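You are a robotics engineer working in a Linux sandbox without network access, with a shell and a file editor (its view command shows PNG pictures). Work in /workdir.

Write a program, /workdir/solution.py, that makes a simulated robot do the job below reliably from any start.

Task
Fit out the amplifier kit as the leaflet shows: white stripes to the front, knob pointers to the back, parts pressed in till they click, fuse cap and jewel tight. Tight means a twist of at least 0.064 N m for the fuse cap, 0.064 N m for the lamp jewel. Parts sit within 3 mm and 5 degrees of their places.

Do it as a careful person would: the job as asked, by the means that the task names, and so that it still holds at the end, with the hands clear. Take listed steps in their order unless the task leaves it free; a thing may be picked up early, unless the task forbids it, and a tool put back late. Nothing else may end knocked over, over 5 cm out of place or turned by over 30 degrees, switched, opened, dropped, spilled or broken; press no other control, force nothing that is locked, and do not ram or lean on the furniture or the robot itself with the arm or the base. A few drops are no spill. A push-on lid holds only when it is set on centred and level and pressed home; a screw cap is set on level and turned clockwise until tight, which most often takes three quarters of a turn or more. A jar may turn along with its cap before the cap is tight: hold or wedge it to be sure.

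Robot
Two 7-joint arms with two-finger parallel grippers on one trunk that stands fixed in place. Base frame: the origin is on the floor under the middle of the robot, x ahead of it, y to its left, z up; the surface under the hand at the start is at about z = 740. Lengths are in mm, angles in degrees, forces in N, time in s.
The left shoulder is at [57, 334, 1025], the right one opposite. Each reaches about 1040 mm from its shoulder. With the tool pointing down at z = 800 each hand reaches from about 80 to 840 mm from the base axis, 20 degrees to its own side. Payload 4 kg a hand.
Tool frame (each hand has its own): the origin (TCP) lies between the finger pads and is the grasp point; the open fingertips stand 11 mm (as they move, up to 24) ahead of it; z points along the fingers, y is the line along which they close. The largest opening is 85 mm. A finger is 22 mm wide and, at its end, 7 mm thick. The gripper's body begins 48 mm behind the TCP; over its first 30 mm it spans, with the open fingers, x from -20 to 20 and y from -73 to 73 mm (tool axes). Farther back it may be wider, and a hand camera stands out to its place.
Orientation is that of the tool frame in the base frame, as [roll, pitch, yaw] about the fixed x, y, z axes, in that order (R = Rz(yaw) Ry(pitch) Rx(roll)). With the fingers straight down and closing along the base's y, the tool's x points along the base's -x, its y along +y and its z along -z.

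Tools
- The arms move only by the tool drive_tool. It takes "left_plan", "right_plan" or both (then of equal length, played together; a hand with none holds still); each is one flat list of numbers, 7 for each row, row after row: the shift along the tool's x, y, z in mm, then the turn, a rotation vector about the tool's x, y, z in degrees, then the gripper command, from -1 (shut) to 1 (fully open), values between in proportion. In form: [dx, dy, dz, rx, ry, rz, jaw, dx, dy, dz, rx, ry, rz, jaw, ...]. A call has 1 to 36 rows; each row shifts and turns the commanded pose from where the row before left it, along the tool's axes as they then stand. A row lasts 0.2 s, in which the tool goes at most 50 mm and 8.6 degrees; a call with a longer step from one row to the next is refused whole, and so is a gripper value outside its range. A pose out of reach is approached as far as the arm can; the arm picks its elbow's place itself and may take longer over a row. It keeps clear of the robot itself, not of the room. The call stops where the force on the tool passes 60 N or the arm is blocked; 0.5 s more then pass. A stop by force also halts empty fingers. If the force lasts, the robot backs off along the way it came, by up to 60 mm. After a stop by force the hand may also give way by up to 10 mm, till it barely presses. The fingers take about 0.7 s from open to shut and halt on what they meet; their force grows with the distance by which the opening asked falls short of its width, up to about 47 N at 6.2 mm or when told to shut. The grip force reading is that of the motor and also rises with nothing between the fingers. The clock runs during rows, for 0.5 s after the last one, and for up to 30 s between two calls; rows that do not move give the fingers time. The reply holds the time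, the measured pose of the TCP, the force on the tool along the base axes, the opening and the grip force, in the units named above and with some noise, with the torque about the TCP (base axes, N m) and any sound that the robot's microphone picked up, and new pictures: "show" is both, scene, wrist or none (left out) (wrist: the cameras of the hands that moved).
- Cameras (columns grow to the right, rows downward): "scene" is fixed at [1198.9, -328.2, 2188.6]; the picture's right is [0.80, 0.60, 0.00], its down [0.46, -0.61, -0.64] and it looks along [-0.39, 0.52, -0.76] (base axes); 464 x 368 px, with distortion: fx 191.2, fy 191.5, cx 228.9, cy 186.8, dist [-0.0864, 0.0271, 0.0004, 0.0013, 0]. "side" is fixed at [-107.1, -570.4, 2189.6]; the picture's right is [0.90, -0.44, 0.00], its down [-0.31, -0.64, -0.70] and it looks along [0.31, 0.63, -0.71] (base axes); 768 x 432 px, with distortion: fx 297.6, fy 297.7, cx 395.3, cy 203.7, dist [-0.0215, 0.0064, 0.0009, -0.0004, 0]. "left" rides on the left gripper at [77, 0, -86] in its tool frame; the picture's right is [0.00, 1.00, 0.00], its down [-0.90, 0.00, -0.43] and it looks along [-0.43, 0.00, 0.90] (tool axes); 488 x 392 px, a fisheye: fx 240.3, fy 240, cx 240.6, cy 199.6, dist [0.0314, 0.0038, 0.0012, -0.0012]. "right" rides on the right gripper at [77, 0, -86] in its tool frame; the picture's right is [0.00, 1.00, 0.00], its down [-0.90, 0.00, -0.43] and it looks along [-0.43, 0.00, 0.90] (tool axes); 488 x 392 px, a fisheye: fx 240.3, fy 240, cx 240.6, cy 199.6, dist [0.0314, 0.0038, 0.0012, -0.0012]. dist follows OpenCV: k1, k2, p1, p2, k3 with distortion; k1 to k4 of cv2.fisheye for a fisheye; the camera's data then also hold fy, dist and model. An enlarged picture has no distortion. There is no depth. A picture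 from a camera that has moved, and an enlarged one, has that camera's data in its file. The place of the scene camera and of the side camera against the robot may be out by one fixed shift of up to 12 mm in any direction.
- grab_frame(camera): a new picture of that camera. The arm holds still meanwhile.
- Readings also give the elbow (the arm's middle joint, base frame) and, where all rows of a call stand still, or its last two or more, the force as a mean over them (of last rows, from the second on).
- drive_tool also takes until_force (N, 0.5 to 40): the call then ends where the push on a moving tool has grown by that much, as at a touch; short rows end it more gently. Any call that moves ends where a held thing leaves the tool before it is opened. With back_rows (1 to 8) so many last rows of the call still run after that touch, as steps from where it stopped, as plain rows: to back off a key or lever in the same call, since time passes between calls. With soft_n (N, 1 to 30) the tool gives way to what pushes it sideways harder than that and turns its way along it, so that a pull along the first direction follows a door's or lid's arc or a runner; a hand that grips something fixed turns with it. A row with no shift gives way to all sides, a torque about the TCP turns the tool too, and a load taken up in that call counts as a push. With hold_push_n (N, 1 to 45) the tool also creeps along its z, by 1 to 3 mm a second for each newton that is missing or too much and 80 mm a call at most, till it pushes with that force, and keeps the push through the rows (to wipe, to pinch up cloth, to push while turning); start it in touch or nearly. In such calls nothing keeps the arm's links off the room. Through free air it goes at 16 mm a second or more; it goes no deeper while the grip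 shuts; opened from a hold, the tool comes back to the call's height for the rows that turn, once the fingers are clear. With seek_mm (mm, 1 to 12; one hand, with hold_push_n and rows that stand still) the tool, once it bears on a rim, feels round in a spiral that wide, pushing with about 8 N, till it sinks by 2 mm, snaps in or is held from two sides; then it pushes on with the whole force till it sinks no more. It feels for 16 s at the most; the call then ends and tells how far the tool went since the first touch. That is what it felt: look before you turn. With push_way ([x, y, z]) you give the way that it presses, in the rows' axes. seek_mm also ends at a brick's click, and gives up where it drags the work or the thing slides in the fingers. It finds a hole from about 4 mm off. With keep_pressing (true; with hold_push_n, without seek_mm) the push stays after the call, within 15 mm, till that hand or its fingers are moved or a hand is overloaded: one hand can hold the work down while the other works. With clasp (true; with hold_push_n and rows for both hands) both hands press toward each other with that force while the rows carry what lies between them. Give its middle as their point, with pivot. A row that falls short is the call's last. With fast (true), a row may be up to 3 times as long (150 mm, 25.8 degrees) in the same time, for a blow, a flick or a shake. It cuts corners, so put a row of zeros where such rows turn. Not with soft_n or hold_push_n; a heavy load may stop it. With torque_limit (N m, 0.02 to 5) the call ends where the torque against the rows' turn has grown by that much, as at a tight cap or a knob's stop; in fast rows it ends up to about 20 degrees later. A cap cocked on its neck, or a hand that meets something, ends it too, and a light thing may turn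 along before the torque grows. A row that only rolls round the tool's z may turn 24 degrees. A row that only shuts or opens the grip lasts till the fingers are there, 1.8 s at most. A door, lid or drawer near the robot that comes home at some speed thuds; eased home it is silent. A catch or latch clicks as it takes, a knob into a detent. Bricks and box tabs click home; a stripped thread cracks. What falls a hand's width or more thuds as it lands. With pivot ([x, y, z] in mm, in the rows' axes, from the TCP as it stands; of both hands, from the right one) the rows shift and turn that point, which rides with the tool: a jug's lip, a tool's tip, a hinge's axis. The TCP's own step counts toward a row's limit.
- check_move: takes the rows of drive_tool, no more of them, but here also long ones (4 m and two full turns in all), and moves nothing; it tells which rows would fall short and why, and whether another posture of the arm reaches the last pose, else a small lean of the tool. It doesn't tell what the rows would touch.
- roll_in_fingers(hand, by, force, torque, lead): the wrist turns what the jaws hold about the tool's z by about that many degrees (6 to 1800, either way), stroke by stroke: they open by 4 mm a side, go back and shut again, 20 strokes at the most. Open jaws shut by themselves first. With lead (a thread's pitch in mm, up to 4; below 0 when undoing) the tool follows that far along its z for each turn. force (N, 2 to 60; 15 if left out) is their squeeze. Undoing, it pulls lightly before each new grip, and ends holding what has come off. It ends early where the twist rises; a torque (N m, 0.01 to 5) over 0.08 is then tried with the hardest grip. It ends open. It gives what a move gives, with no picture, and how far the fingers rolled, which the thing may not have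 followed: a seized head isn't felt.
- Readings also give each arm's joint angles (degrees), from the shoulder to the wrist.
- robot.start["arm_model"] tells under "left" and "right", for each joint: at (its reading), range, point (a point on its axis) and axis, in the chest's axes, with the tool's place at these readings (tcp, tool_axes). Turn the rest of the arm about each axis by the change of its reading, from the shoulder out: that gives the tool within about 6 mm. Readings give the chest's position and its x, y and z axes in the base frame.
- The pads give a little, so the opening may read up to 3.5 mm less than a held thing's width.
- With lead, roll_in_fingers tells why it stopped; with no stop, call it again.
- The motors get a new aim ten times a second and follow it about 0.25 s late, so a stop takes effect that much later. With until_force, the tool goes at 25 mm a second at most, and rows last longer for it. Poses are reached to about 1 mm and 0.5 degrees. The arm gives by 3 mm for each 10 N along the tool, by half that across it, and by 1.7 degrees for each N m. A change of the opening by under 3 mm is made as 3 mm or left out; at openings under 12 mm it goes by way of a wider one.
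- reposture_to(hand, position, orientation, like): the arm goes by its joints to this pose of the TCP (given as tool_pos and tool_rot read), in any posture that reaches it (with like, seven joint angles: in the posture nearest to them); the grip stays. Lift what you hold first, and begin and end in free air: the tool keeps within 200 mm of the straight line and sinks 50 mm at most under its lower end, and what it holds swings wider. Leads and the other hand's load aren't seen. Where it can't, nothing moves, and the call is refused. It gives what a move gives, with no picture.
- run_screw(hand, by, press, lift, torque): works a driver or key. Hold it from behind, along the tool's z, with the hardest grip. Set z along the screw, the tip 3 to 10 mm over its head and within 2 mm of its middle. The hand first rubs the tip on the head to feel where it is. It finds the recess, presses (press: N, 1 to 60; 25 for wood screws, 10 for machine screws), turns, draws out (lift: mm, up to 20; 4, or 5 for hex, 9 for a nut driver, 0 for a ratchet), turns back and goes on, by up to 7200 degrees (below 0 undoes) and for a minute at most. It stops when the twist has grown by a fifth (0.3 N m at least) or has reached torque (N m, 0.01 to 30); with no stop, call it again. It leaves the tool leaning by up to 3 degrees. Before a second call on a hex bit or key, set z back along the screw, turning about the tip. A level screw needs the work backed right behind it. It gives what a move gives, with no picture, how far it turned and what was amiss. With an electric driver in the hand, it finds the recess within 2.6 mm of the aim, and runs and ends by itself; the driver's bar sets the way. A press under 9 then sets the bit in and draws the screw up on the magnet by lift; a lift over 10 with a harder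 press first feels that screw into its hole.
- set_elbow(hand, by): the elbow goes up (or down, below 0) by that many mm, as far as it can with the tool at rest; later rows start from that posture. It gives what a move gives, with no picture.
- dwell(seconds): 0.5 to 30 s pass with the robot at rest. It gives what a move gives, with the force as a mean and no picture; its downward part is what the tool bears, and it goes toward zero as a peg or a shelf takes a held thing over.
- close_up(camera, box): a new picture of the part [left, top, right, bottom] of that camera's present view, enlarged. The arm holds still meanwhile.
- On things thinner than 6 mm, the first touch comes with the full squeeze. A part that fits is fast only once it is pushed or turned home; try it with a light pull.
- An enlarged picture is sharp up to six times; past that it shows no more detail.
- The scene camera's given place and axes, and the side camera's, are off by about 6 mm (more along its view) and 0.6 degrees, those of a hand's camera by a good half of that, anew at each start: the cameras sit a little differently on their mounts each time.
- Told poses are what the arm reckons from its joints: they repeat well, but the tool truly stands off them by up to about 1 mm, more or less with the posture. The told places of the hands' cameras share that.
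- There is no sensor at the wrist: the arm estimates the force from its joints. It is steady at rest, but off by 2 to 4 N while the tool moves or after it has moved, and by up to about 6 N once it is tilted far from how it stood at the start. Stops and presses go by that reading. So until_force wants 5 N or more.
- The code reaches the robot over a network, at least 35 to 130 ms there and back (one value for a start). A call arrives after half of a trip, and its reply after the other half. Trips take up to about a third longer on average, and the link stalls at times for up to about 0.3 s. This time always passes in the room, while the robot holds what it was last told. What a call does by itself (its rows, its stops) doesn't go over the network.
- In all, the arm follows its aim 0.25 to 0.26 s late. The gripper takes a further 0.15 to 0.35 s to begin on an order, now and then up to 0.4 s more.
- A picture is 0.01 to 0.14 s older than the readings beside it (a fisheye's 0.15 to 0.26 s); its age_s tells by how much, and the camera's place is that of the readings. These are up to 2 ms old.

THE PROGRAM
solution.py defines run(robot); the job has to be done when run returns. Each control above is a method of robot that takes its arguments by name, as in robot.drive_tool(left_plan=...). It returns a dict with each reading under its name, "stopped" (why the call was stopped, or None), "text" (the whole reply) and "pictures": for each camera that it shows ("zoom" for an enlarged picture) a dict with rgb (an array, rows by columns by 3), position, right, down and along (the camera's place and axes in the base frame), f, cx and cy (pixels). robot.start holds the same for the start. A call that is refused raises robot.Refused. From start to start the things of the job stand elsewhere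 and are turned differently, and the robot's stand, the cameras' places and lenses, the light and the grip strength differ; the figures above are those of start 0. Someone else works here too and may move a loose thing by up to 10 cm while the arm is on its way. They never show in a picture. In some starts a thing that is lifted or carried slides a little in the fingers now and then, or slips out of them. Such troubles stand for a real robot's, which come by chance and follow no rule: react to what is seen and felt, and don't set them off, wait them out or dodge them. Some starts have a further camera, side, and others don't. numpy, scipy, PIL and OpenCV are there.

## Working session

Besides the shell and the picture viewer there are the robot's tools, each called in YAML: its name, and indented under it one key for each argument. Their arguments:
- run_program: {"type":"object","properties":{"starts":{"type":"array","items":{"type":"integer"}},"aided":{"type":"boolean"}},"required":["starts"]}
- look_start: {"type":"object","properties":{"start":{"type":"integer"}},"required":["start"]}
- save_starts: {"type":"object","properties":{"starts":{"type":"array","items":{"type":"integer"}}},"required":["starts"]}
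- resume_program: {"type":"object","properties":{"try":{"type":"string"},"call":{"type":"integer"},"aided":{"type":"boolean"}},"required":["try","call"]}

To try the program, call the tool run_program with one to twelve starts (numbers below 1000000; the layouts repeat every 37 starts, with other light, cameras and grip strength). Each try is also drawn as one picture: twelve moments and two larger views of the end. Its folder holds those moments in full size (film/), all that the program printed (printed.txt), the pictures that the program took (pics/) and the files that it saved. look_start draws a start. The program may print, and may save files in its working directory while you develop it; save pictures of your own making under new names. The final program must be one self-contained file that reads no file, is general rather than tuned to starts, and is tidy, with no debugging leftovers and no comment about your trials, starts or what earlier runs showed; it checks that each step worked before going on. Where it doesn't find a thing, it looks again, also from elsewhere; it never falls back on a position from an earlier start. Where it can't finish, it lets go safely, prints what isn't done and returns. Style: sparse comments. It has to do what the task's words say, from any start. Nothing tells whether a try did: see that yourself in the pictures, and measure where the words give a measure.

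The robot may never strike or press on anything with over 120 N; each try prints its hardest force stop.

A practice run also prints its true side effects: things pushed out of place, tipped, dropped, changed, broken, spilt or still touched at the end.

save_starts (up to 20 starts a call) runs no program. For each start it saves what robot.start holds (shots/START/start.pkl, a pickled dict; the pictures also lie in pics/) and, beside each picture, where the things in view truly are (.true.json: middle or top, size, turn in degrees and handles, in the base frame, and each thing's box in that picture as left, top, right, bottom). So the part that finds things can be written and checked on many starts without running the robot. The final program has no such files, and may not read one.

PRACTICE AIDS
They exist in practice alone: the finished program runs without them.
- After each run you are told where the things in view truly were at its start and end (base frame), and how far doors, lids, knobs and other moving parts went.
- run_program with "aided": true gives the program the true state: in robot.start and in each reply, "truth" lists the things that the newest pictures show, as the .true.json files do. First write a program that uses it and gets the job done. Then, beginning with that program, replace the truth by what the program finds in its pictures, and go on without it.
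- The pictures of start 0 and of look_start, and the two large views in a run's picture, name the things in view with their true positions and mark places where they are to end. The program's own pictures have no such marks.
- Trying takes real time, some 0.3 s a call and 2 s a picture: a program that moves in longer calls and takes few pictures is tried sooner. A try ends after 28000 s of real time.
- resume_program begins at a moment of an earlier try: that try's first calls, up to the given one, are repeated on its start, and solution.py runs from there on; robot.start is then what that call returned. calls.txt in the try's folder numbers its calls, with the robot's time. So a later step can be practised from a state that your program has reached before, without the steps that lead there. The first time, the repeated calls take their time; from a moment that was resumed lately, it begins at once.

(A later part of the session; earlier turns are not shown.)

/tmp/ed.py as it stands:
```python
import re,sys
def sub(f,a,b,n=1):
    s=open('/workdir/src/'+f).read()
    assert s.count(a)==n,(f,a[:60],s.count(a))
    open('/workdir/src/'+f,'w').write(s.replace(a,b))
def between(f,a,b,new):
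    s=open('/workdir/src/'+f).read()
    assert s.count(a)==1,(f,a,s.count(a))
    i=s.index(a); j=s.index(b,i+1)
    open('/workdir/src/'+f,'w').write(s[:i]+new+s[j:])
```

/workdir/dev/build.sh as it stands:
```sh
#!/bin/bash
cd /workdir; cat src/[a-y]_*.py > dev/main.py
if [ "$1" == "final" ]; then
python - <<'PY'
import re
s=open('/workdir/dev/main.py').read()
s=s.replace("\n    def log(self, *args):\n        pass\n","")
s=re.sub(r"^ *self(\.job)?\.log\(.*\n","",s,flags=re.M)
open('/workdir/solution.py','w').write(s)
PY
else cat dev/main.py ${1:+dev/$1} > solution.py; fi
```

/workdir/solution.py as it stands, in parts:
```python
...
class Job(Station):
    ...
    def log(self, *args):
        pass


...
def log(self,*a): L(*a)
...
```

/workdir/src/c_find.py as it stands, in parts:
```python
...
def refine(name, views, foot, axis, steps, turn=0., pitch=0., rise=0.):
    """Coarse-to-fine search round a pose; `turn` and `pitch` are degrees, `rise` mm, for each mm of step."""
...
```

```bash
cd /workdir; grep -E "examine capacitor|LEG|SAID|EXC" runs/053_start45065/log.txt | cut -c1-140; dev/build.sh final; awk 'length>120' solution.py; grep -c "\.log(" solution.py; grep "\.log(" solution.py | grep -vc np.log; python -c "import ast;ast.parse(open('solution.py').read())"; cp solution.py dev/final_v2.py; md5sum solution.py; diff dev/final_v1.py dev/final_v2.py
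```

```text
 130  795.5  examine capacitor 0.35->0.88 [608.4 227.2 785.9] [-0.02 -0.68  0.73] err [ 0.4  0.2 -1.1] tilt 43/43
 149  844.3  examine capacitor 0.00->1.26 [610.1 380.4 782.5] [0. 0. 1.] err [ 0.1 -0.6  0.5] tilt 0/0 dyaw -1
 149  844.3 LEG capacitor [610. 380. 782.] L [ 0.  9. 55.] spin 25.0 cost 4 ('capacitor', -160, -8) 607
 171  878.6 LEG capacitor [608. 227. 786.] L [48.   9.9 55. ] spin 0.0 cost 18 stop [610. 381. 746.] [0. 0. 1.] 644
 192  927.8 LEG capacitor [610. 381. 782.] L [ 0. 20. 55.] spin 15.0 cost 1 ('capacitor', 160, -8) 682
        fits = [refine(guess.name, views, feet[k], axes[k], (1.5, 0.6, 0.3), 2.5, 2.5, 1) for k in np.argsort(-scores)[:4]]
3
0
9b21c7ef405301dccf8907beb037836f  solution.py
772a773,774
>         if not guess.home and not guess.kind.short:
>             fits.append((self.leaning(guess, views), -0.15))
778a781,790
>     def leaning(self, guess, views):
>         """The best match near the guess for a part that leans on something; so free a fit is marked down."""
>         yaws, slopes = grid(np.arange(0, 360, 12), (30, 42, 54, 66, 78)).T
>         axes, around = unit(heading(yaws) + np.tan(np.radians(slopes))[:, None] * UP), np.arange(-32, 33, 4)
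>         feet = np.r_[guess.middle[:2], self.level(guess.middle)] - axes * (1, 1, 0) * guess.kind.length / 2
>         scores, feet = best_of(guess.name, views, feet, axes, grid(around, around, np.arange(-12, 25, 6)), 2.5)
>         fits = [refine(guess.name, views, feet[k], axes[k], (1.5, 0.6, 0.3), 2.5, 2.5, 1) for k in np.argsort(-scores)[:4]]
>         part = Part(guess.name, *max(fits, key=lambda fit: fit[0])[1:])
>         return replace(part, score=score_of(part, views) * (part.axis[2] < 0.99) - 0.3)
> 
1378a1391
>             cost += 25 * bool(part) * ramp(aside[:, 1], 45, 60)    # behind the fingers
```

```bash
cd /workdir; python - <<'E'
import sys; sys.path.insert(0,'/tmp')
from ed import *
sub('c_find.py',"""        fits = [refine(guess.name, views, feet[k], axes[k], (1.5, 0.6, 0.3), 2.5, 2.5, 1) for k in np.argsort(-scores)[:4]]
""","""        fits = [refine(guess.name, views, feet[k], axes[k], (1.5, 0.6, 0.3), turn=2.5, pitch=2.5, rise=1)
                for k in np.argsort(-scores)[:4]]
""")
E
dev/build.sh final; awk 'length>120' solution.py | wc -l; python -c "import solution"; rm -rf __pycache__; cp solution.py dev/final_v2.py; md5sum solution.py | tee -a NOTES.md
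```

```text
0
2b70ff90f92dd1021bda3a9588fe260f  solution.py
```

run_program:
  starts: [66652,680,23888,30422,51647,30701,23465,6131,19641,8144,33320,14836]
  aided: false

```text
start 66652: the program ran to its end; ended at 1928 s after 1018 calls; force stops 0; side effects: none; picture: runs/054_start66652/film.png
truly, at the start (base frame, mm): amplifier chassis middle [685.0, 35.0, 799.0], turned 80.0 degrees; output valve middle [773.0, 444.0, 795.0], turned -67.0 degrees; output valve middle [781.0, 312.0, 795.0], turned -122.0 degrees; rectifier valve middle [777.0, 378.0, 797.0], turned -37.0 degrees; plug-in capacitor middle [708.0, 440.0, 782.0], turned -102.0 degrees; plug-in capacitor middle [716.0, 308.0, 782.0], turned -57.0 degrees; preamp valve middle [712.0, 374.0, 781.0], turned -137.0 degrees; preamp valve middle [642.0, 436.0, 781.0], turned -77.0 degrees; preamp valve middle [646.0, 370.0, 781.0], turned -47.0 degrees; preamp valve middle [650.0, 304.0, 781.0], turned -112.0 degrees; valve shield middle [786.0, -251.0, 786.0], turned -95.0 degrees; valve shield middle [781.0, -317.0, 786.0], turned -95.0 degrees; valve shield middle [775.0, -383.0, 786.0], turned -95.0 degrees; valve shield middle [709.0, -377.0, 786.0], turned -95.0 degrees; control knob middle [723.0, -242.0, 755.0], turned -70.0 degrees; control knob middle [729.0, -284.0, 755.0], turned -135.0 degrees
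truly, at the end (base frame, mm): amplifier chassis middle [685.0, 35.0, 799.0], turned 80.0 degrees; output valve middle [622.0, 45.0, 847.0], turned 80.0 degrees; output valve middle [634.0, 116.0, 847.0], turned 82.0 degrees; rectifier valve middle [610.0, -26.0, 850.0], turned 80.0 degrees; plug-in capacitor middle [666.0, -124.0, 835.0], turned 80.0 degrees; plug-in capacitor middle [719.0, 191.0, 835.0], turned 81.0 degrees; preamp valve middle [674.0, -55.0, 834.0], turned 80.0 degrees; preamp valve middle [694.0, 64.0, 834.0], turned 79.0 degrees; preamp valve middle [684.0, 4.0, 834.0], turned 81.0 degrees; preamp valve middle [704.0, 123.0, 834.0], turned 78.0 degrees; valve shield middle [704.0, 123.0, 836.0], turned -104.0 degrees; valve shield middle [694.0, 64.0, 836.0], turned -104.0 degrees; valve shield middle [684.0, 4.0, 836.0], turned -92.0 degrees; valve shield middle [674.0, -55.0, 836.0], turned -111.0 degrees; control knob middle [765.0, 113.0, 807.0], turned 80.0 degrees; control knob middle [755.0, 53.0, 807.0], turned 81.0 degrees
shield: the right hand was stopped: stopped in row 6 (right hand): the held thing left the tool; the commanded pose is now the measured one
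jewel: it is not where it was

start 680: the program ran to its end; ended at 1728 s after 938 calls; force stops 0; side effects: none; picture: runs/054_start680/film.png
truly, at the start (base frame, mm): amplifier chassis middle [533.0, -17.0, 799.0], turned -87.0 degrees; mains fuse middle [528.0, -291.0, 762.0], turned -88.0 degrees; output valve middle [676.0, 381.0, 795.0], turned -70.0 degrees; output valve middle [693.0, 145.0, 758.0], turned -1.0 degrees; rectifier valve middle [676.0, 315.0, 797.0], turned -40.0 degrees; plug-in capacitor middle [610.0, 381.0, 782.0], turned -105.0 degrees; plug-in capacitor middle [610.0, 249.0, 782.0], turned -60.0 degrees; preamp valve middle [610.0, 315.0, 781.0], turned -140.0 degrees; preamp valve middle [544.0, 381.0, 781.0], turned -80.0 degrees; preamp valve middle [491.0, 417.0, 754.0], turned 179.0 degrees; preamp valve middle [486.0, 251.0, 754.0], turned -29.0 degrees; valve shield middle [660.0, -286.0, 786.0], turned -88.0 degrees; valve shield middle [662.0, -351.0, 786.0], turned -88.0 degrees; valve shield middle [665.0, -417.0, 786.0], turned -88.0 degrees; valve shield middle [599.0, -420.0, 786.0], turned -88.0 degrees; control knob middle [596.0, -284.0, 755.0], turned -63.0 degrees
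truly, at the end (base frame, mm): amplifier chassis middle [533.0, -17.0, 799.0], turned -87.0 degrees; mains fuse middle [456.0, 141.0, 812.0], turned 115.0 degrees; output valve middle [597.0, -14.0, 847.0], turned -87.0 degrees; output valve middle [600.0, -86.0, 847.0], turned -88.0 degrees; rectifier valve middle [593.0, 58.0, 850.0], turned -88.0 degrees; plug-in capacitor middle [533.0, -178.0, 835.0], turned -87.0 degrees; plug-in capacitor middle [517.0, 142.0, 835.0], turned -88.0 degrees; preamp valve middle [525.0, 72.0, 834.0], turned -88.0 degrees; preamp valve middle [527.0, 12.0, 834.0], turned -87.0 degrees; preamp valve middle [533.0, -107.0, 834.0], turned -88.0 degrees; preamp valve middle [530.0, -48.0, 834.0], turned -87.0 degrees; valve shield middle [527.0, 12.0, 836.0], turned 95.0 degrees; valve shield middle [525.0, 72.0, 836.0], turned 130.0 degrees; valve shield middle [533.0, -107.0, 836.0], turned 95.0 degrees; valve shield middle [530.0, -48.0, 836.0], turned 95.0 degrees; control knob middle [471.0, -110.0, 807.0], turned -87.0 degrees
jewel: it is not where it was

start 23888: the program ran to its end; ended at 1945 s after 1023 calls; force stops 0; side effects: none; picture: runs/054_start23888/film.png
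truly, at the start (base frame, mm): amplifier chassis middle [631.0, 149.0, 799.0], turned -2.0 degrees; mains fuse middle [662.0, -199.0, 762.0], turned -89.0 degrees; output valve middle [751.0, 495.0, 795.0], turned -63.0 degrees; output valve middle [814.0, 282.0, 758.0], turned -134.0 degrees; rectifier valve middle [759.0, 429.0, 797.0], turned -33.0 degrees; plug-in capacitor middle [686.0, 486.0, 782.0], turned -98.0 degrees; plug-in capacitor middle [702.0, 355.0, 782.0], turned -53.0 degrees; preamp valve middle [694.0, 421.0, 781.0], turned -133.0 degrees; preamp valve middle [620.0, 478.0, 781.0], turned -73.0 degrees; preamp valve middle [629.0, 412.0, 781.0], turned -43.0 degrees; preamp valve middle [637.0, 347.0, 781.0], turned -108.0 degrees; valve shield middle [803.0, -188.0, 786.0], turned 11.0 degrees; valve shield middle [796.0, -261.0, 786.0], turned -89.0 degrees; valve shield middle [797.0, -327.0, 786.0], turned -89.0 degrees; valve shield middle [731.0, -329.0, 786.0], turned -89.0 degrees; control knob middle [730.0, -193.0, 755.0], turned -64.0 degrees
truly, at the end (base frame, mm): amplifier chassis middle [631.0, 149.0, 799.0], turned -2.0 degrees; mains fuse middle [467.0, 86.0, 812.0], turned -101.0 degrees; output valve middle [634.0, 213.0, 847.0], turned -3.0 degrees; output valve middle [706.0, 210.0, 847.0], turned -2.0 degrees; rectifier valve middle [562.0, 217.0, 850.0], turned -2.0 degrees; plug-in capacitor middle [791.0, 135.0, 835.0], turned -2.0 degrees; plug-in capacitor middle [471.0, 148.0, 835.0], turned -2.0 degrees; preamp valve middle [541.0, 149.0, 834.0], turned -2.0 degrees; preamp valve middle [661.0, 144.0, 834.0], turned -4.0 degrees; preamp valve middle [601.0, 147.0, 834.0], turned -2.0 degrees; preamp valve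 middle [721.0, 142.0, 834.0], turned -2.0 degrees; valve shield middle [721.0, 142.0, 836.0], turned -12.0 degrees; valve shield middle [661.0, 144.0, 836.0], turned -97.0 degrees; valve shield middle [601.0, 147.0, 836.0], turned -69.0 degrees; valve shield middle [541.0, 149.0, 836.0], turned -55.0 degrees; control knob middle [718.0, 80.0, 807.0], turned -1.0 degrees
capacitor: the left arm cannot get there: it found no way there; nothing moved

start 30422: the program ran to its end; ended at 1659 s after 889 calls; force stops 0; side effects: none; picture: runs/054_start30422/film.png
truly, at the start (base frame, mm): amplifier chassis middle [525.0, -117.0, 799.0], turned -174.0 degrees; mains fuse middle [596.0, -290.0, 762.0], turned -89.0 degrees; output valve middle [726.0, 381.0, 795.0], turned -70.0 degrees; output valve middle [726.0, 249.0, 795.0], turned -125.0 degrees; rectifier valve middle [726.0, 315.0, 797.0], turned -40.0 degrees; plug-in capacitor middle [660.0, 381.0, 782.0], turned -105.0 degrees; plug-in capacitor middle [660.0, 249.0, 782.0], turned -60.0 degrees; preamp valve middle [623.0, 464.0, 754.0], turned -21.0 degrees; preamp valve middle [507.0, 531.0, 754.0], turned -55.0 degrees; preamp valve middle [594.0, 315.0, 781.0], turned -50.0 degrees; preamp valve middle [594.0, 249.0, 781.0], turned -115.0 degrees; valve shield middle [728.0, -289.0, 786.0], turned -89.0 degrees; valve shield middle [729.0, -355.0, 786.0], turned -89.0 degrees; valve shield middle [729.0, -421.0, 786.0], turned -89.0 degrees; valve shield middle [663.0, -422.0, 786.0], turned -89.0 degrees; control knob middle [664.0, -286.0, 755.0], turned -64.0 degrees
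truly, at the end (base frame, mm): amplifier chassis middle [525.0, -117.0, 799.0], turned -174.0 degrees; mains fuse middle [678.0, -30.0, 812.0], turned -137.0 degrees; output valve middle [532.0, -181.0, 847.0], turned -173.0 degrees; output valve middle [461.0, -188.0, 847.0], turned -174.0 degrees; rectifier valve middle [604.0, -173.0, 850.0], turned -174.0 degrees; plug-in capacitor middle [366.0, -126.0, 835.0], turned -175.0 degrees; plug-in capacitor middle [684.0, -92.0, 835.0], turned -173.0 degrees; preamp valve middle [436.0, -123.0, 834.0], turned -173.0 degrees; preamp valve middle [495.0, -116.0, 834.0], turned -173.0 degrees; preamp valve middle [615.0, -103.0, 834.0], turned -174.0 degrees; preamp valve middle [555.0, -110.0, 834.0], turned -174.0 degrees; valve shield middle [495.0, -116.0, 836.0], turned 4.0 degrees; valve shield middle [555.0, -110.0, 836.0], turned 8.0 degrees; valve shield middle [436.0, -123.0, 836.0], turned 4.0 degrees; valve shield middle [615.0, -103.0, 836.0], turned 7.0 degrees; control knob middle [429.0, -61.0, 807.0], turned -172.0 degrees

start 51647: the program ran to its end; ended at 1657 s after 861 calls; force stops 0; side effects: none; picture: runs/054_start51647/film.png
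truly, at the start (base frame, mm): amplifier chassis middle [516.0, -20.0, 799.0], turned -130.0 degrees; mains fuse middle [578.0, -291.0, 762.0], turned -93.0 degrees; output valve middle [676.0, 381.0, 795.0], turned -70.0 degrees; output valve middle [676.0, 249.0, 795.0], turned -125.0 degrees; rectifier valve middle [676.0, 315.0, 797.0], turned -40.0 degrees; plug-in capacitor middle [610.0, 381.0, 782.0], turned -105.0 degrees; plug-in capacitor middle [610.0, 249.0, 782.0], turned -60.0 degrees; preamp valve middle [610.0, 315.0, 781.0], turned -140.0 degrees; preamp valve middle [544.0, 381.0, 781.0], turned -80.0 degrees; preamp valve middle [544.0, 315.0, 781.0], turned -50.0 degrees; preamp valve middle [544.0, 249.0, 781.0], turned -115.0 degrees; valve shield middle [710.0, -297.0, 786.0], turned -93.0 degrees; valve shield middle [706.0, -363.0, 786.0], turned -93.0 degrees; valve shield middle [703.0, -429.0, 786.0], turned -93.0 degrees; valve shield middle [637.0, -426.0, 786.0], turned -93.0 degrees; control knob middle [646.0, -290.0, 755.0], turned -68.0 degrees
truly, at the end (base frame, mm): amplifier chassis middle [516.0, -20.0, 799.0], turned -130.0 degrees; mains fuse middle [566.0, 148.0, 812.0], turned 105.0 degrees; output valve middle [566.0, -61.0, 847.0], turned -131.0 degrees; output valve middle [519.0, -117.0, 847.0], turned -130.0 degrees; rectifier valve middle [612.0, -6.0, 850.0], turned -131.0 degrees; plug-in capacitor middle [407.0, -138.0, 835.0], turned -131.0 degrees; plug-in capacitor middle [613.0, 107.0, 835.0], turned -130.0 degrees; preamp valve middle [456.0, -87.0, 834.0], turned -129.0 degrees; preamp valve middle [571.0, 51.0, 834.0], turned -130.0 degrees; preamp valve middle [533.0, 5.0, 834.0], turned -130.0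 degrees; preamp valve middle [494.0, -41.0, 834.0], turned -131.0 degrees; valve shield middle [456.0, -87.0, 836.0], turned 55.0 degrees; valve shield middle [571.0, 51.0, 836.0], turned 91.0 degrees; valve shield middle [494.0, -41.0, 836.0], turned 46.0 degrees; valve shield middle [533.0, 5.0, 836.0], turned 51.0 degrees; control knob middle [408.0, -47.0, 807.0], turned -129.0 degrees
shield: the right hand was stopped: stopped in row 6 (right hand): the held thing left the tool; the commanded pose is now the measured one

start 30701: the program ran to its end; ended at 1544 s after 775 calls; force stops 0; side effects: none; picture: runs/054_start30701/film.png
truly, at the start (base frame, mm): amplifier chassis middle [468.0, -52.0, 799.0], turned 180.0 degrees; mains fuse middle [560.0, -226.0, 762.0], turned -91.0 degrees; output valve middle [656.0, 419.0, 795.0], turned -74.0 degrees; output valve middle [648.0, 287.0, 795.0], turned -129.0 degrees; rectifier valve middle [652.0, 353.0, 797.0], turned -44.0 degrees; plug-in capacitor middle [590.0, 423.0, 782.0], turned -109.0 degrees; plug-in capacitor middle [582.0, 291.0, 782.0], turned -64.0 degrees; preamp valve middle [586.0, 357.0, 781.0], turned -144.0 degrees; preamp valve middle [524.0, 427.0, 781.0], turned -84.0 degrees; preamp valve middle [520.0, 361.0, 781.0], turned -54.0 degrees; preamp valve middle [516.0, 295.0, 781.0], turned -119.0 degrees; valve shield middle [692.0, -227.0, 786.0], turned -91.0 degrees; valve shield middle [691.0, -293.0, 786.0], turned -91.0 degrees; valve shield middle [691.0, -359.0, 786.0], turned -91.0 degrees; valve shield middle [625.0, -359.0, 786.0], turned -91.0 degrees; control knob middle [628.0, -223.0, 755.0], turned -66.0 degrees
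truly, at the end (base frame, mm): amplifier chassis middle [468.0, -52.0, 799.0], turned 180.0 degrees; mains fuse middle [630.0, 18.0, 812.0], turned -101.0 degrees; output valve middle [396.0, -116.0, 847.0], turned 180.0 degrees; output valve middle [468.0, -116.0, 847.0], turned -179.0 degrees; rectifier valve middle [540.0, -117.0, 850.0], turned 180.0 degrees; plug-in capacitor middle [308.0, -44.0, 835.0], turned 179.0 degrees; plug-in capacitor middle [628.0, -45.0, 835.0], turned 180.0 degrees; preamp valve middle [498.0, -48.0, 834.0], turned -179.0 degrees; preamp valve middle [438.0, -48.0, 834.0], turned 180.0 degrees; preamp valve middle [558.0, -49.0, 834.0], turned -179.0 degrees; preamp valve middle [378.0, -48.0, 834.0], turned -180.0 degrees; valve shield middle [498.0, -48.0, 836.0], turned 4.0 degrees; valve shield middle [558.0, -49.0, 836.0], turned 45.0 degrees; valve shield middle [378.0, -48.0, 836.0], turned -2.0 degrees; valve shield middle [438.0, -48.0, 836.0], turned -3.0 degrees; control knob middle [378.0, 14.0, 807.0], turned 179.0 degrees

start 23465: the program ran to its end; ended at 1902 s after 1036 calls; force stops 0; side effects: none; picture: runs/054_start23465/film.png
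truly, at the start (base frame, mm): amplifier chassis middle [621.0, -108.0, 799.0], turned 142.0 degrees; mains fuse middle [643.0, -393.0, 762.0], turned -92.0 degrees; output valve middle [776.0, 281.0, 795.0], turned -70.0 degrees; output valve middle [776.0, 149.0, 795.0], turned -125.0 degrees; rectifier valve middle [776.0, 215.0, 797.0], turned -40.0 degrees; plug-in capacitor middle [710.0, 281.0, 782.0], turned -105.0 degrees; plug-in capacitor middle [710.0, 149.0, 782.0], turned -60.0 degrees; preamp valve middle [710.0, 215.0, 781.0], turned -140.0 degrees; preamp valve middle [703.0, 384.0, 754.0], turned 90.0 degrees; preamp valve middle [589.0, 246.0, 754.0], turned -31.0 degrees; preamp valve middle [644.0, 149.0, 781.0], turned -115.0 degrees; valve shield middle [775.0, -398.0, 786.0], turned -92.0 degrees; valve shield middle [773.0, -464.0, 786.0], turned -92.0 degrees; valve shield middle [770.0, -530.0, 786.0], turned -92.0 degrees; valve shield middle [715.0, -518.0, 764.0], turned 29.0 degrees; control knob middle [711.0, -392.0, 755.0], turned -67.0 degrees
truly, at the end (base frame, mm): amplifier chassis middle [621.0, -108.0, 799.0], turned 142.0 degrees; mains fuse middle [792.0, -153.0, 812.0], turned -40.0 degrees; output valve middle [581.0, -159.0, 847.0], turned 141.0 degrees; output valve middle [525.0, -114.0, 847.0], turned 139.0 degrees; rectifier valve middle [638.0, -203.0, 850.0], turned 142.0 degrees; plug-in capacitor middle [752.0, -201.0, 835.0], turned 143.0 degrees; plug-in capacitor middle [500.0, -3.0, 835.0], turned 142.0 degrees; preamp valve middle [647.0, -124.0, 834.0], turned 142.0 degrees; preamp valve middle [553.0, -49.0, 834.0], turned 143.0 degrees; preamp valve middle [600.0, -87.0, 834.0], turned 142.0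 degrees; preamp valve middle [694.0, -161.0, 834.0], turned 142.0 degrees; valve shield middle [694.0, -161.0, 836.0], turned -5.0 degrees; valve shield middle [647.0, -124.0, 836.0], turned -155.0 degrees; valve shield middle [600.0, -87.0, 836.0], turned -155.0 degrees; valve shield middle [553.0, -49.0, 836.0], turned -42.0 degrees; control knob middle [591.0, -1.0, 807.0], turned 141.0 degrees

start 6131: the program ran to its end; ended at 1455 s after 818 calls; force stops 0; side effects: none; picture: runs/054_start6131/film.png
truly, at the start (base frame, mm): amplifier chassis middle [610.0, -19.0, 799.0], turned -101.0 degrees; output valve middle [776.0, 381.0, 795.0], turned -70.0 degrees; output valve middle [776.0, 249.0, 795.0], turned -125.0 degrees; rectifier valve middle [776.0, 315.0, 797.0], turned -40.0 degrees; plug-in capacitor middle [710.0, 381.0, 782.0], turned -105.0 degrees; plug-in capacitor middle [710.0, 249.0, 782.0], turned -60.0 degrees; preamp valve middle [710.0, 315.0, 781.0], turned -140.0 degrees; preamp valve middle [644.0, 381.0, 781.0], turned -80.0 degrees; preamp valve middle [583.0, 337.0, 754.0], turned -175.0 degrees; preamp valve middle [644.0, 249.0, 781.0], turned -115.0 degrees; valve shield middle [776.0, -297.0, 786.0], turned -91.0 degrees; valve shield middle [775.0, -363.0, 786.0], turned -91.0 degrees; valve shield middle [775.0, -429.0, 786.0], turned -91.0 degrees; valve shield middle [709.0, -429.0, 786.0], turned -91.0 degrees; control knob middle [712.0, -293.0, 755.0], turned -66.0 degrees; control knob middle [722.0, -335.0, 755.0], turned -131.0 degrees
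truly, at the end (base frame, mm): amplifier chassis middle [610.0, -19.0, 799.0], turned -101.0 degrees; output valve middle [672.0, -31.0, 847.0], turned -101.0 degrees; output valve middle [659.0, -102.0, 847.0], turned -103.0 degrees; rectifier valve middle [686.0, 40.0, 850.0], turned -101.0 degrees; plug-in capacitor middle [572.0, -174.0, 835.0], turned -101.0 degrees; plug-in capacitor middle [632.0, 140.0, 835.0], turned -102.0 degrees; preamp valve middle [611.0, 11.0, 834.0], turned -100.0 degrees; preamp valve middle [623.0, 70.0, 834.0], turned -102.0 degrees; preamp valve middle [589.0, -106.0, 834.0], turned -101.0 degrees; preamp valve middle [600.0, -48.0, 834.0], turned -101.0 degrees; valve shield middle [611.0, 11.0, 836.0], turned -41.0 degrees; valve shield middle [600.0, -48.0, 836.0], turned 78.0 degrees; valve shield middle [589.0, -106.0, 836.0], turned 58.0 degrees; valve shield middle [623.0, 70.0, 836.0], turned 140.0 degrees; control knob middle [528.0, -95.0, 807.0], turned -100.0 degrees; control knob middle [550.0, 23.0, 807.0], turned -101.0 degrees

start 19641: the program ran to its end; ended at 1804 s after 909 calls; force stops 0; side effects: none; picture: runs/054_start19641/film.png
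truly, at the start (base frame, mm): amplifier chassis middle [594.0, 86.0, 799.0], turned -81.0 degrees; mains fuse middle [592.0, -192.0, 762.0], turned -91.0 degrees; output valve middle [676.0, 481.0, 795.0], turned -70.0 degrees; output valve middle [676.0, 349.0, 795.0], turned -125.0 degrees; rectifier valve middle [676.0, 415.0, 797.0], turned -40.0 degrees; plug-in capacitor middle [544.0, 569.0, 757.0], turned -126.0 degrees; plug-in capacitor middle [610.0, 349.0, 782.0], turned -60.0 degrees; preamp valve middle [610.0, 415.0, 781.0], turned -140.0 degrees; preamp valve middle [544.0, 481.0, 781.0], turned -80.0 degrees; preamp valve middle [489.0, 450.0, 754.0], turned -14.0 degrees; preamp valve middle [544.0, 349.0, 781.0], turned -115.0 degrees; valve shield middle [724.0, -194.0, 786.0], turned -91.0 degrees; valve shield middle [723.0, -260.0, 786.0], turned -91.0 degrees; valve shield middle [722.0, -326.0, 786.0], turned -91.0 degrees; valve shield middle [656.0, -325.0, 786.0], turned -91.0 degrees; control knob middle [660.0, -189.0, 755.0], turned -66.0 degrees
truly, at the end (base frame, mm): amplifier chassis middle [594.0, 86.0, 799.0], turned -81.0 degrees; mains fuse middle [500.0, 236.0, 812.0], turned 128.0 degrees; output valve middle [657.0, 96.0, 847.0], turned -81.0 degrees; output valve middle [668.0, 25.0, 847.0], turned -81.0 degrees; rectifier valve middle [646.0, 167.0, 850.0], turned -82.0 degrees; plug-in capacitor middle [610.0, -73.0, 835.0], turned -81.0 degrees; plug-in capacitor middle [562.0, 243.0, 835.0], turned -81.0 degrees; preamp valve middle [576.0, 175.0, 834.0], turned -81.0 degrees; preamp valve middle [585.0, 115.0, 834.0], turned -82.0 degrees; preamp valve middle [603.0, -3.0, 834.0], turned -82.0 degrees; preamp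 valve middle [594.0, 56.0, 834.0], turned -82.0 degrees; valve shield middle [585.0, 115.0, 836.0], turned -127.0 degrees; valve shield middle [576.0, 175.0, 836.0], turned -168.0 degrees; valve shield middle [603.0, -3.0, 836.0], turned 98.0 degrees; valve shield middle [594.0, 56.0, 836.0], turned 100.0 degrees; control knob middle [542.0, -13.0, 807.0], turned -81.0 degrees

start 8144: the program ran to its end; ended at 1754 s after 961 calls; force stops 0; side effects: none; picture: runs/054_start8144/film.png
truly, at the start (base frame, mm): amplifier chassis middle [513.0, -77.0, 799.0], turned -93.0 degrees; mains fuse middle [532.0, -338.0, 762.0], turned -91.0 degrees; output valve middle [676.0, 331.0, 795.0], turned -70.0 degrees; output valve middle [716.0, 123.0, 758.0], turned -81.0 degrees; rectifier valve middle [676.0, 265.0, 797.0], turned -40.0 degrees; plug-in capacitor middle [610.0, 331.0, 782.0], turned -105.0 degrees; plug-in capacitor middle [543.0, 198.0, 782.0], turned -25.0 degrees; preamp valve middle [610.0, 265.0, 781.0], turned -140.0 degrees; preamp valve middle [544.0, 331.0, 781.0], turned -80.0 degrees; preamp valve middle [544.0, 265.0, 781.0], turned -50.0 degrees; preamp valve middle [484.0, 368.0, 754.0], turned 166.0 degrees; valve shield middle [722.0, -298.0, 758.0], turned -85.0 degrees; valve shield middle [663.0, -405.0, 786.0], turned -91.0 degrees; valve shield middle [662.0, -471.0, 786.0], turned -91.0 degrees; valve shield middle [596.0, -471.0, 786.0], turned -91.0 degrees; control knob middle [600.0, -335.0, 755.0], turned -66.0 degrees
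truly, at the end (base frame, mm): amplifier chassis middle [513.0, -77.0, 799.0], turned -93.0 degrees; mains fuse middle [451.0, 88.0, 812.0], turned 116.0 degrees; output valve middle [577.0, -80.0, 847.0], turned -91.0 degrees; output valve middle [573.0, -152.0, 847.0], turned -94.0 degrees; rectifier valve middle [581.0, -9.0, 850.0], turned -93.0 degrees; plug-in capacitor middle [496.0, -236.0, 835.0], turned -93.0 degrees; plug-in capacitor middle [513.0, 83.0, 835.0], turned -93.0 degrees; preamp valve middle [507.0, -107.0, 834.0], turned -93.0 degrees; preamp valve middle [510.0, -47.0, 834.0], turned -93.0 degrees; preamp valve middle [514.0, 13.0, 834.0], turned -94.0 degrees; preamp valve middle [504.0, -167.0, 834.0], turned -94.0 degrees; valve shield middle [504.0, -167.0, 836.0], turned 47.0 degrees; valve shield middle [514.0, 13.0, 836.0], turned 128.0 degrees; valve shield middle [507.0, -107.0, 836.0], turned 88.0 degrees; valve shield middle [510.0, -47.0, 836.0], turned 89.0 degrees; control knob middle [442.0, -163.0, 807.0], turned -94.0 degrees
shield: it is not where it was

start 33320: the program ran to its end; ended at 2810 s after 1444 calls; force stops 0; side effects: none; picture: runs/054_start33320/film.png
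truly, at the start (base frame, mm): amplifier chassis middle [715.0, -120.0, 799.0], turned 80.0 degrees; output valve middle [776.0, 281.0, 795.0], turned -70.0 degrees; output valve middle [776.0, 149.0, 795.0], turned -125.0 degrees; rectifier valve middle [776.0, 215.0, 797.0], turned -40.0 degrees; plug-in capacitor middle [710.0, 281.0, 782.0], turned -105.0 degrees; plug-in capacitor middle [710.0, 149.0, 782.0], turned -60.0 degrees; preamp valve middle [710.0, 215.0, 781.0], turned -140.0 degrees; preamp valve middle [591.0, 225.0, 754.0], turned -9.0 degrees; preamp valve middle [767.0, 362.0, 754.0], turned 68.0 degrees; preamp valve middle [644.0, 149.0, 781.0], turned -115.0 degrees; valve shield middle [765.0, -386.0, 786.0], turned -87.0 degrees; valve shield middle [769.0, -452.0, 786.0], turned -87.0 degrees; valve shield middle [779.0, -527.0, 786.0], turned -30.0 degrees; valve shield middle [707.0, -522.0, 786.0], turned -87.0 degrees; control knob middle [701.0, -386.0, 755.0], turned -62.0 degrees; control knob middle [713.0, -427.0, 755.0], turned -127.0 degrees
truly, at the end (base frame, mm): amplifier chassis middle [715.0, -120.0, 799.0], turned 80.0 degrees; output valve middle [664.0, -38.0, 847.0], turned 82.0 degrees; output valve middle [652.0, -109.0, 847.0], turned 80.0 degrees; rectifier valve middle [640.0, -180.0, 850.0], turned 82.0 degrees; plug-in capacitor middle [695.0, -279.0, 835.0], turned 78.0 degrees; plug-in capacitor middle [750.0, 36.0, 835.0], turned 83.0 degrees; preamp valve middle [714.0, -150.0, 834.0], turned 80.0 degrees; preamp valve middle [734.0, -32.0, 834.0], turned 80.0 degrees; preamp valve middle [724.0, -91.0, 834.0], turned 81.0 degrees; preamp valve middle [704.0, -209.0, 834.0], turned 80.0 degrees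; valve shield middle [714.0, -150.0, 836.0], turned -101.0 degrees; valve shield middle [724.0, -91.0, 836.0], turned -31.0 degrees; valve shield middle [734.0, -32.0, 836.0], turned 25.0 degrees; valve shield middle [704.0, -209.0, 836.0], turned -96.0 degrees; control knob middle [785.0, -102.0, 807.0], turned 83.0 degrees; control knob middle [775.0, -161.0, 807.0], turned 79.0 degrees
capacitor: it is not where it was
capacitor: its mark is not to be seen
preamp: the left hand was stopped: stopped in row 11 (left hand): the held thing left the tool; the commanded pose is now the measured one

start 14836: the program did not end by itself; ended at 293 s after 155 calls; force stops 0; side effects: none; picture: runs/054_start14836/film.png
truly, at the start (base frame, mm): amplifier chassis middle [533.0, -3.0, 799.0], turned -90.0 degrees; mains fuse middle [537.0, -260.0, 762.0], turned -91.0 degrees; output valve middle [694.0, 435.0, 758.0], turned -97.0 degrees; output valve middle [676.0, 249.0, 795.0], turned -125.0 degrees; rectifier valve middle [676.0, 315.0, 797.0], turned -40.0 degrees; plug-in capacitor middle [610.0, 381.0, 782.0], turned -105.0 degrees; plug-in capacitor middle [610.0, 249.0, 782.0], turned -60.0 degrees; preamp valve middle [610.0, 315.0, 781.0], turned -140.0 degrees; preamp valve middle [544.0, 381.0, 781.0], turned -80.0 degrees; preamp valve middle [544.0, 315.0, 781.0], turned -50.0 degrees; preamp valve middle [544.0, 249.0, 781.0], turned -115.0 degrees; valve shield middle [669.0, -264.0, 786.0], turned -91.0 degrees; valve shield middle [667.0, -330.0, 786.0], turned -91.0 degrees; valve shield middle [665.0, -396.0, 786.0], turned -91.0 degrees; valve shield middle [599.0, -394.0, 786.0], turned -91.0 degrees; control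 knob middle [605.0, -258.0, 755.0], turned -66.0 degrees
truly, at the end (base frame, mm): amplifier chassis middle [533.0, -3.0, 799.0], turned -90.0 degrees; mains fuse middle [537.0, -260.0, 762.0], turned -91.0 degrees; output valve middle [401.0, 317.0, 758.0], turned 136.0 degrees; output valve middle [597.0, -4.0, 847.0], turned -90.0 degrees; rectifier valve middle [597.0, 68.0, 850.0], turned -91.0 degrees; plug-in capacitor middle [610.0, 381.0, 782.0], turned -105.0 degrees; plug-in capacitor middle [610.0, 249.0, 782.0], turned -60.0 degrees; preamp valve middle [610.0, 315.0, 781.0], turned -140.0 degrees; preamp valve middle [544.0, 381.0, 781.0], turned -80.0 degrees; preamp valve middle [544.0, 315.0, 781.0], turned -50.0 degrees; preamp valve middle [544.0, 249.0, 781.0], turned -115.0 degrees; valve shield middle [669.0, -264.0, 786.0], turned -91.0 degrees; valve shield middle [667.0, -330.0, 786.0], turned -91.0 degrees; valve shield middle [665.0, -396.0, 786.0], turned -91.0 degrees; valve shield middle [599.0, -394.0, 786.0], turned -91.0 degrees; control knob middle [605.0, -258.0, 755.0], turned -66.0 degrees
```

```bash
cd /workdir; md5sum solution.py dev/final_v2.py; wc -l solution.py; ls runs | tail -15; ls runs/054_start14836 | head; tail -15 runs/054_start14836/calls.txt | cut -c1-220; cat runs/054_start14836/printed.txt; ls runs/054_start14836/pics | tail -8; free -m; nproc
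```

```text
2b70ff90f92dd1021bda3a9588fe260f  solution.py
2b70ff90f92dd1021bda3a9588fe260f  dev/final_v2.py
1954 solution.py
052_start58885
052_start70107
053_start45065
054_start14836
054_start19641
054_start23465
054_start23888
054_start30422
054_start30701
054_start33320
054_start51647
054_start6131
054_start66652
054_start680
054_start8144
calls.txt
film
film.png
pics
printed.txt
solution.py
141 265.8 s close_up
142 267.0 s drive_tool
143 269.7 s drive_tool
144 271.2 s drive_tool
145 274.0 s drive_tool
146 274.0 s check_move
147 279.5 s drive_tool
148 280.8 s drive_tool
149 282.4 s drive_tool
150 283.9 s drive_tool
151 285.2 s drive_tool
152 286.8 s drive_tool
153 287.3 s check_move
154 292.5 s drive_tool
155 292.6 s close_up
155_zoom.json
155_zoom.png
164_zoom.json
164_zoom.png
168_zoom.json
168_zoom.png
184_zoom.json
184_zoom.png
               total        used        free      shared  buff/cache   available
Mem:            3984         352        3647          13         217        3632
Swap:              0           0           0
2
```

```bash
cd /workdir; ls -la --time-style=full-iso runs/054_start14836/pics | tail -12; ls runs/054_start14836/pics | wc -l; grep -c -E "close_up|grab_frame" runs/054_start14836/calls.txt; ls -la --time-style=full-iso runs/054_start*/calls.txt; ls runs/054_start680/pics | tail -3; tail -2 runs/054_start680/calls.txt; dmesg 2>/dev/null | tail -5; ls src dev | head -150
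```

```text
-rw-r--r-- 1 agent agent    195 1970-01-01 00:00:00.000000000 +0000 150_zoom.json
-rw-r--r-- 1 agent agent 289543 1970-01-01 00:00:00.000000000 +0000 150_zoom.png
-rw-r--r-- 1 agent agent    195 1970-01-01 00:00:00.000000000 +0000 151_zoom.json
-rw-r--r-- 1 agent agent 294629 1970-01-01 00:00:00.000000000 +0000 151_zoom.png
-rw-r--r-- 1 agent agent    196 1970-01-01 00:00:00.000000000 +0000 155_zoom.json
-rw-r--r-- 1 agent agent 271081 1970-01-01 00:00:00.000000000 +0000 155_zoom.png
-rw-r--r-- 1 agent agent    196 1970-01-01 00:00:00.000000000 +0000 164_zoom.json
-rw-r--r-- 1 agent agent 292936 1970-01-01 00:00:00.000000000 +0000 164_zoom.png
-rw-r--r-- 1 agent agent    198 1970-01-01 00:00:00.000000000 +0000 168_zoom.json
-rw-r--r-- 1 agent agent 236075 1970-01-01 00:00:00.000000000 +0000 168_zoom.png
-rw-r--r-- 1 agent agent    195 1970-01-01 00:00:00.000000000 +0000 184_zoom.json
-rw-r--r-- 1 agent agent 230528 1970-01-01 00:00:00.000000000 +0000 184_zoom.png
84
38
-rw-r--r-- 1 agent agent  3319 1970-01-01 00:00:00.000000000 +0000 runs/054_start14836/calls.txt
-rw-r--r-- 1 agent agent 20864 1970-01-01 00:00:00.000000000 +0000 runs/054_start19641/calls.txt
-rw-r--r-- 1 agent agent 23935 1970-01-01 00:00:00.000000000 +0000 runs/054_start23465/calls.txt
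-rw-r--r-- 1 agent agent 23584 1970-01-01 00:00:00.000000000 +0000 runs/054_start23888/calls.txt
-rw-r--r-- 1 agent agent 20401 1970-01-01 00:00:00.000000000 +0000 runs/054_start30422/calls.txt
-rw-r--r-- 1 agent agent 17723 1970-01-01 00:00:00.000000000 +0000 runs/054_start30701/calls.txt
-rw-r--r-- 1 agent agent 34078 1970-01-01 00:00:00.000000000 +0000 runs/054_start33320/calls.txt
-rw-r--r-- 1 agent agent 19732 1970-01-01 00:00:00.000000000 +0000 runs/054_start51647/calls.txt
-rw-r--r-- 1 agent agent 18698 1970-01-01 00:00:00.000000000 +0000 runs/054_start6131/calls.txt
-rw-r--r-- 1 agent agent 23482 1970-01-01 00:00:00.000000000 +0000 runs/054_start66652/calls.txt
-rw-r--r-- 1 agent agent 21528 1970-01-01 00:00:00.000000000 +0000 runs/054_start680/calls.txt
-rw-r--r-- 1 agent agent 22077 1970-01-01 00:00:00.000000000 +0000 runs/054_start8144/calls.txt
984_zoom.png
993_zoom.json
993_zoom.png
937 1726.9 s drive_tool
938 1727.6 s drive_tool
dev:
a.png
b.png
ba.pkl
ba.py
ba2.py
build.sh
cam.py
cases.pkl
check.py
draw.py
ds.py
ev.py
f1.pkl
f2.pkl
fake.py
final_a.py
final_v1.py
final_v2.py
h_log.py
h_resume.py
h_survey.py
head.py
hw.pkl
lay.py
laysum.sh
lib0.py
main.py
map.py
mk.pkl
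mk.py
mon.sh
mont.py
reach.py
rows.pkl
summ.py
sv.py
t1.py
t10.py
t11.py
t12.py
t13.py
t14.py
t15.py
t16.py
t17.py
t18.py
t19.py
t2.py
t20.py
t21.py
t22.py
t23.py
t24.py
t25.py
t26.py
t27.py
t28.py
t29.py
t3.py
t30.py
t31.py
t32.py
t33.py
t34.py
t35.py
t36.py
t37.py
t38.py
t39.py
t4.py
t40.py
t41.py
t42.py
t43.py
t44.py
t45.py
t46.py
t47.py
t48.py
t49.py
t5.py
t50.py
t51.py
t6.py
t60.py
t61.py
t62.py
t63.py
t64.py
t65.py
t66.py
t67.py
t68.py
t69.py
t7.py
t8.py
t9.py
tr.py
truth.py
x_a.py
x_b.py
x_c.py
x_d.py
x_e.py
x_f.py
x_inspect.py

src:
a_base.py
b_vision.py
c_find.py
d_arm.py
e_plan.py
f_eyes.py
g_job.py
```

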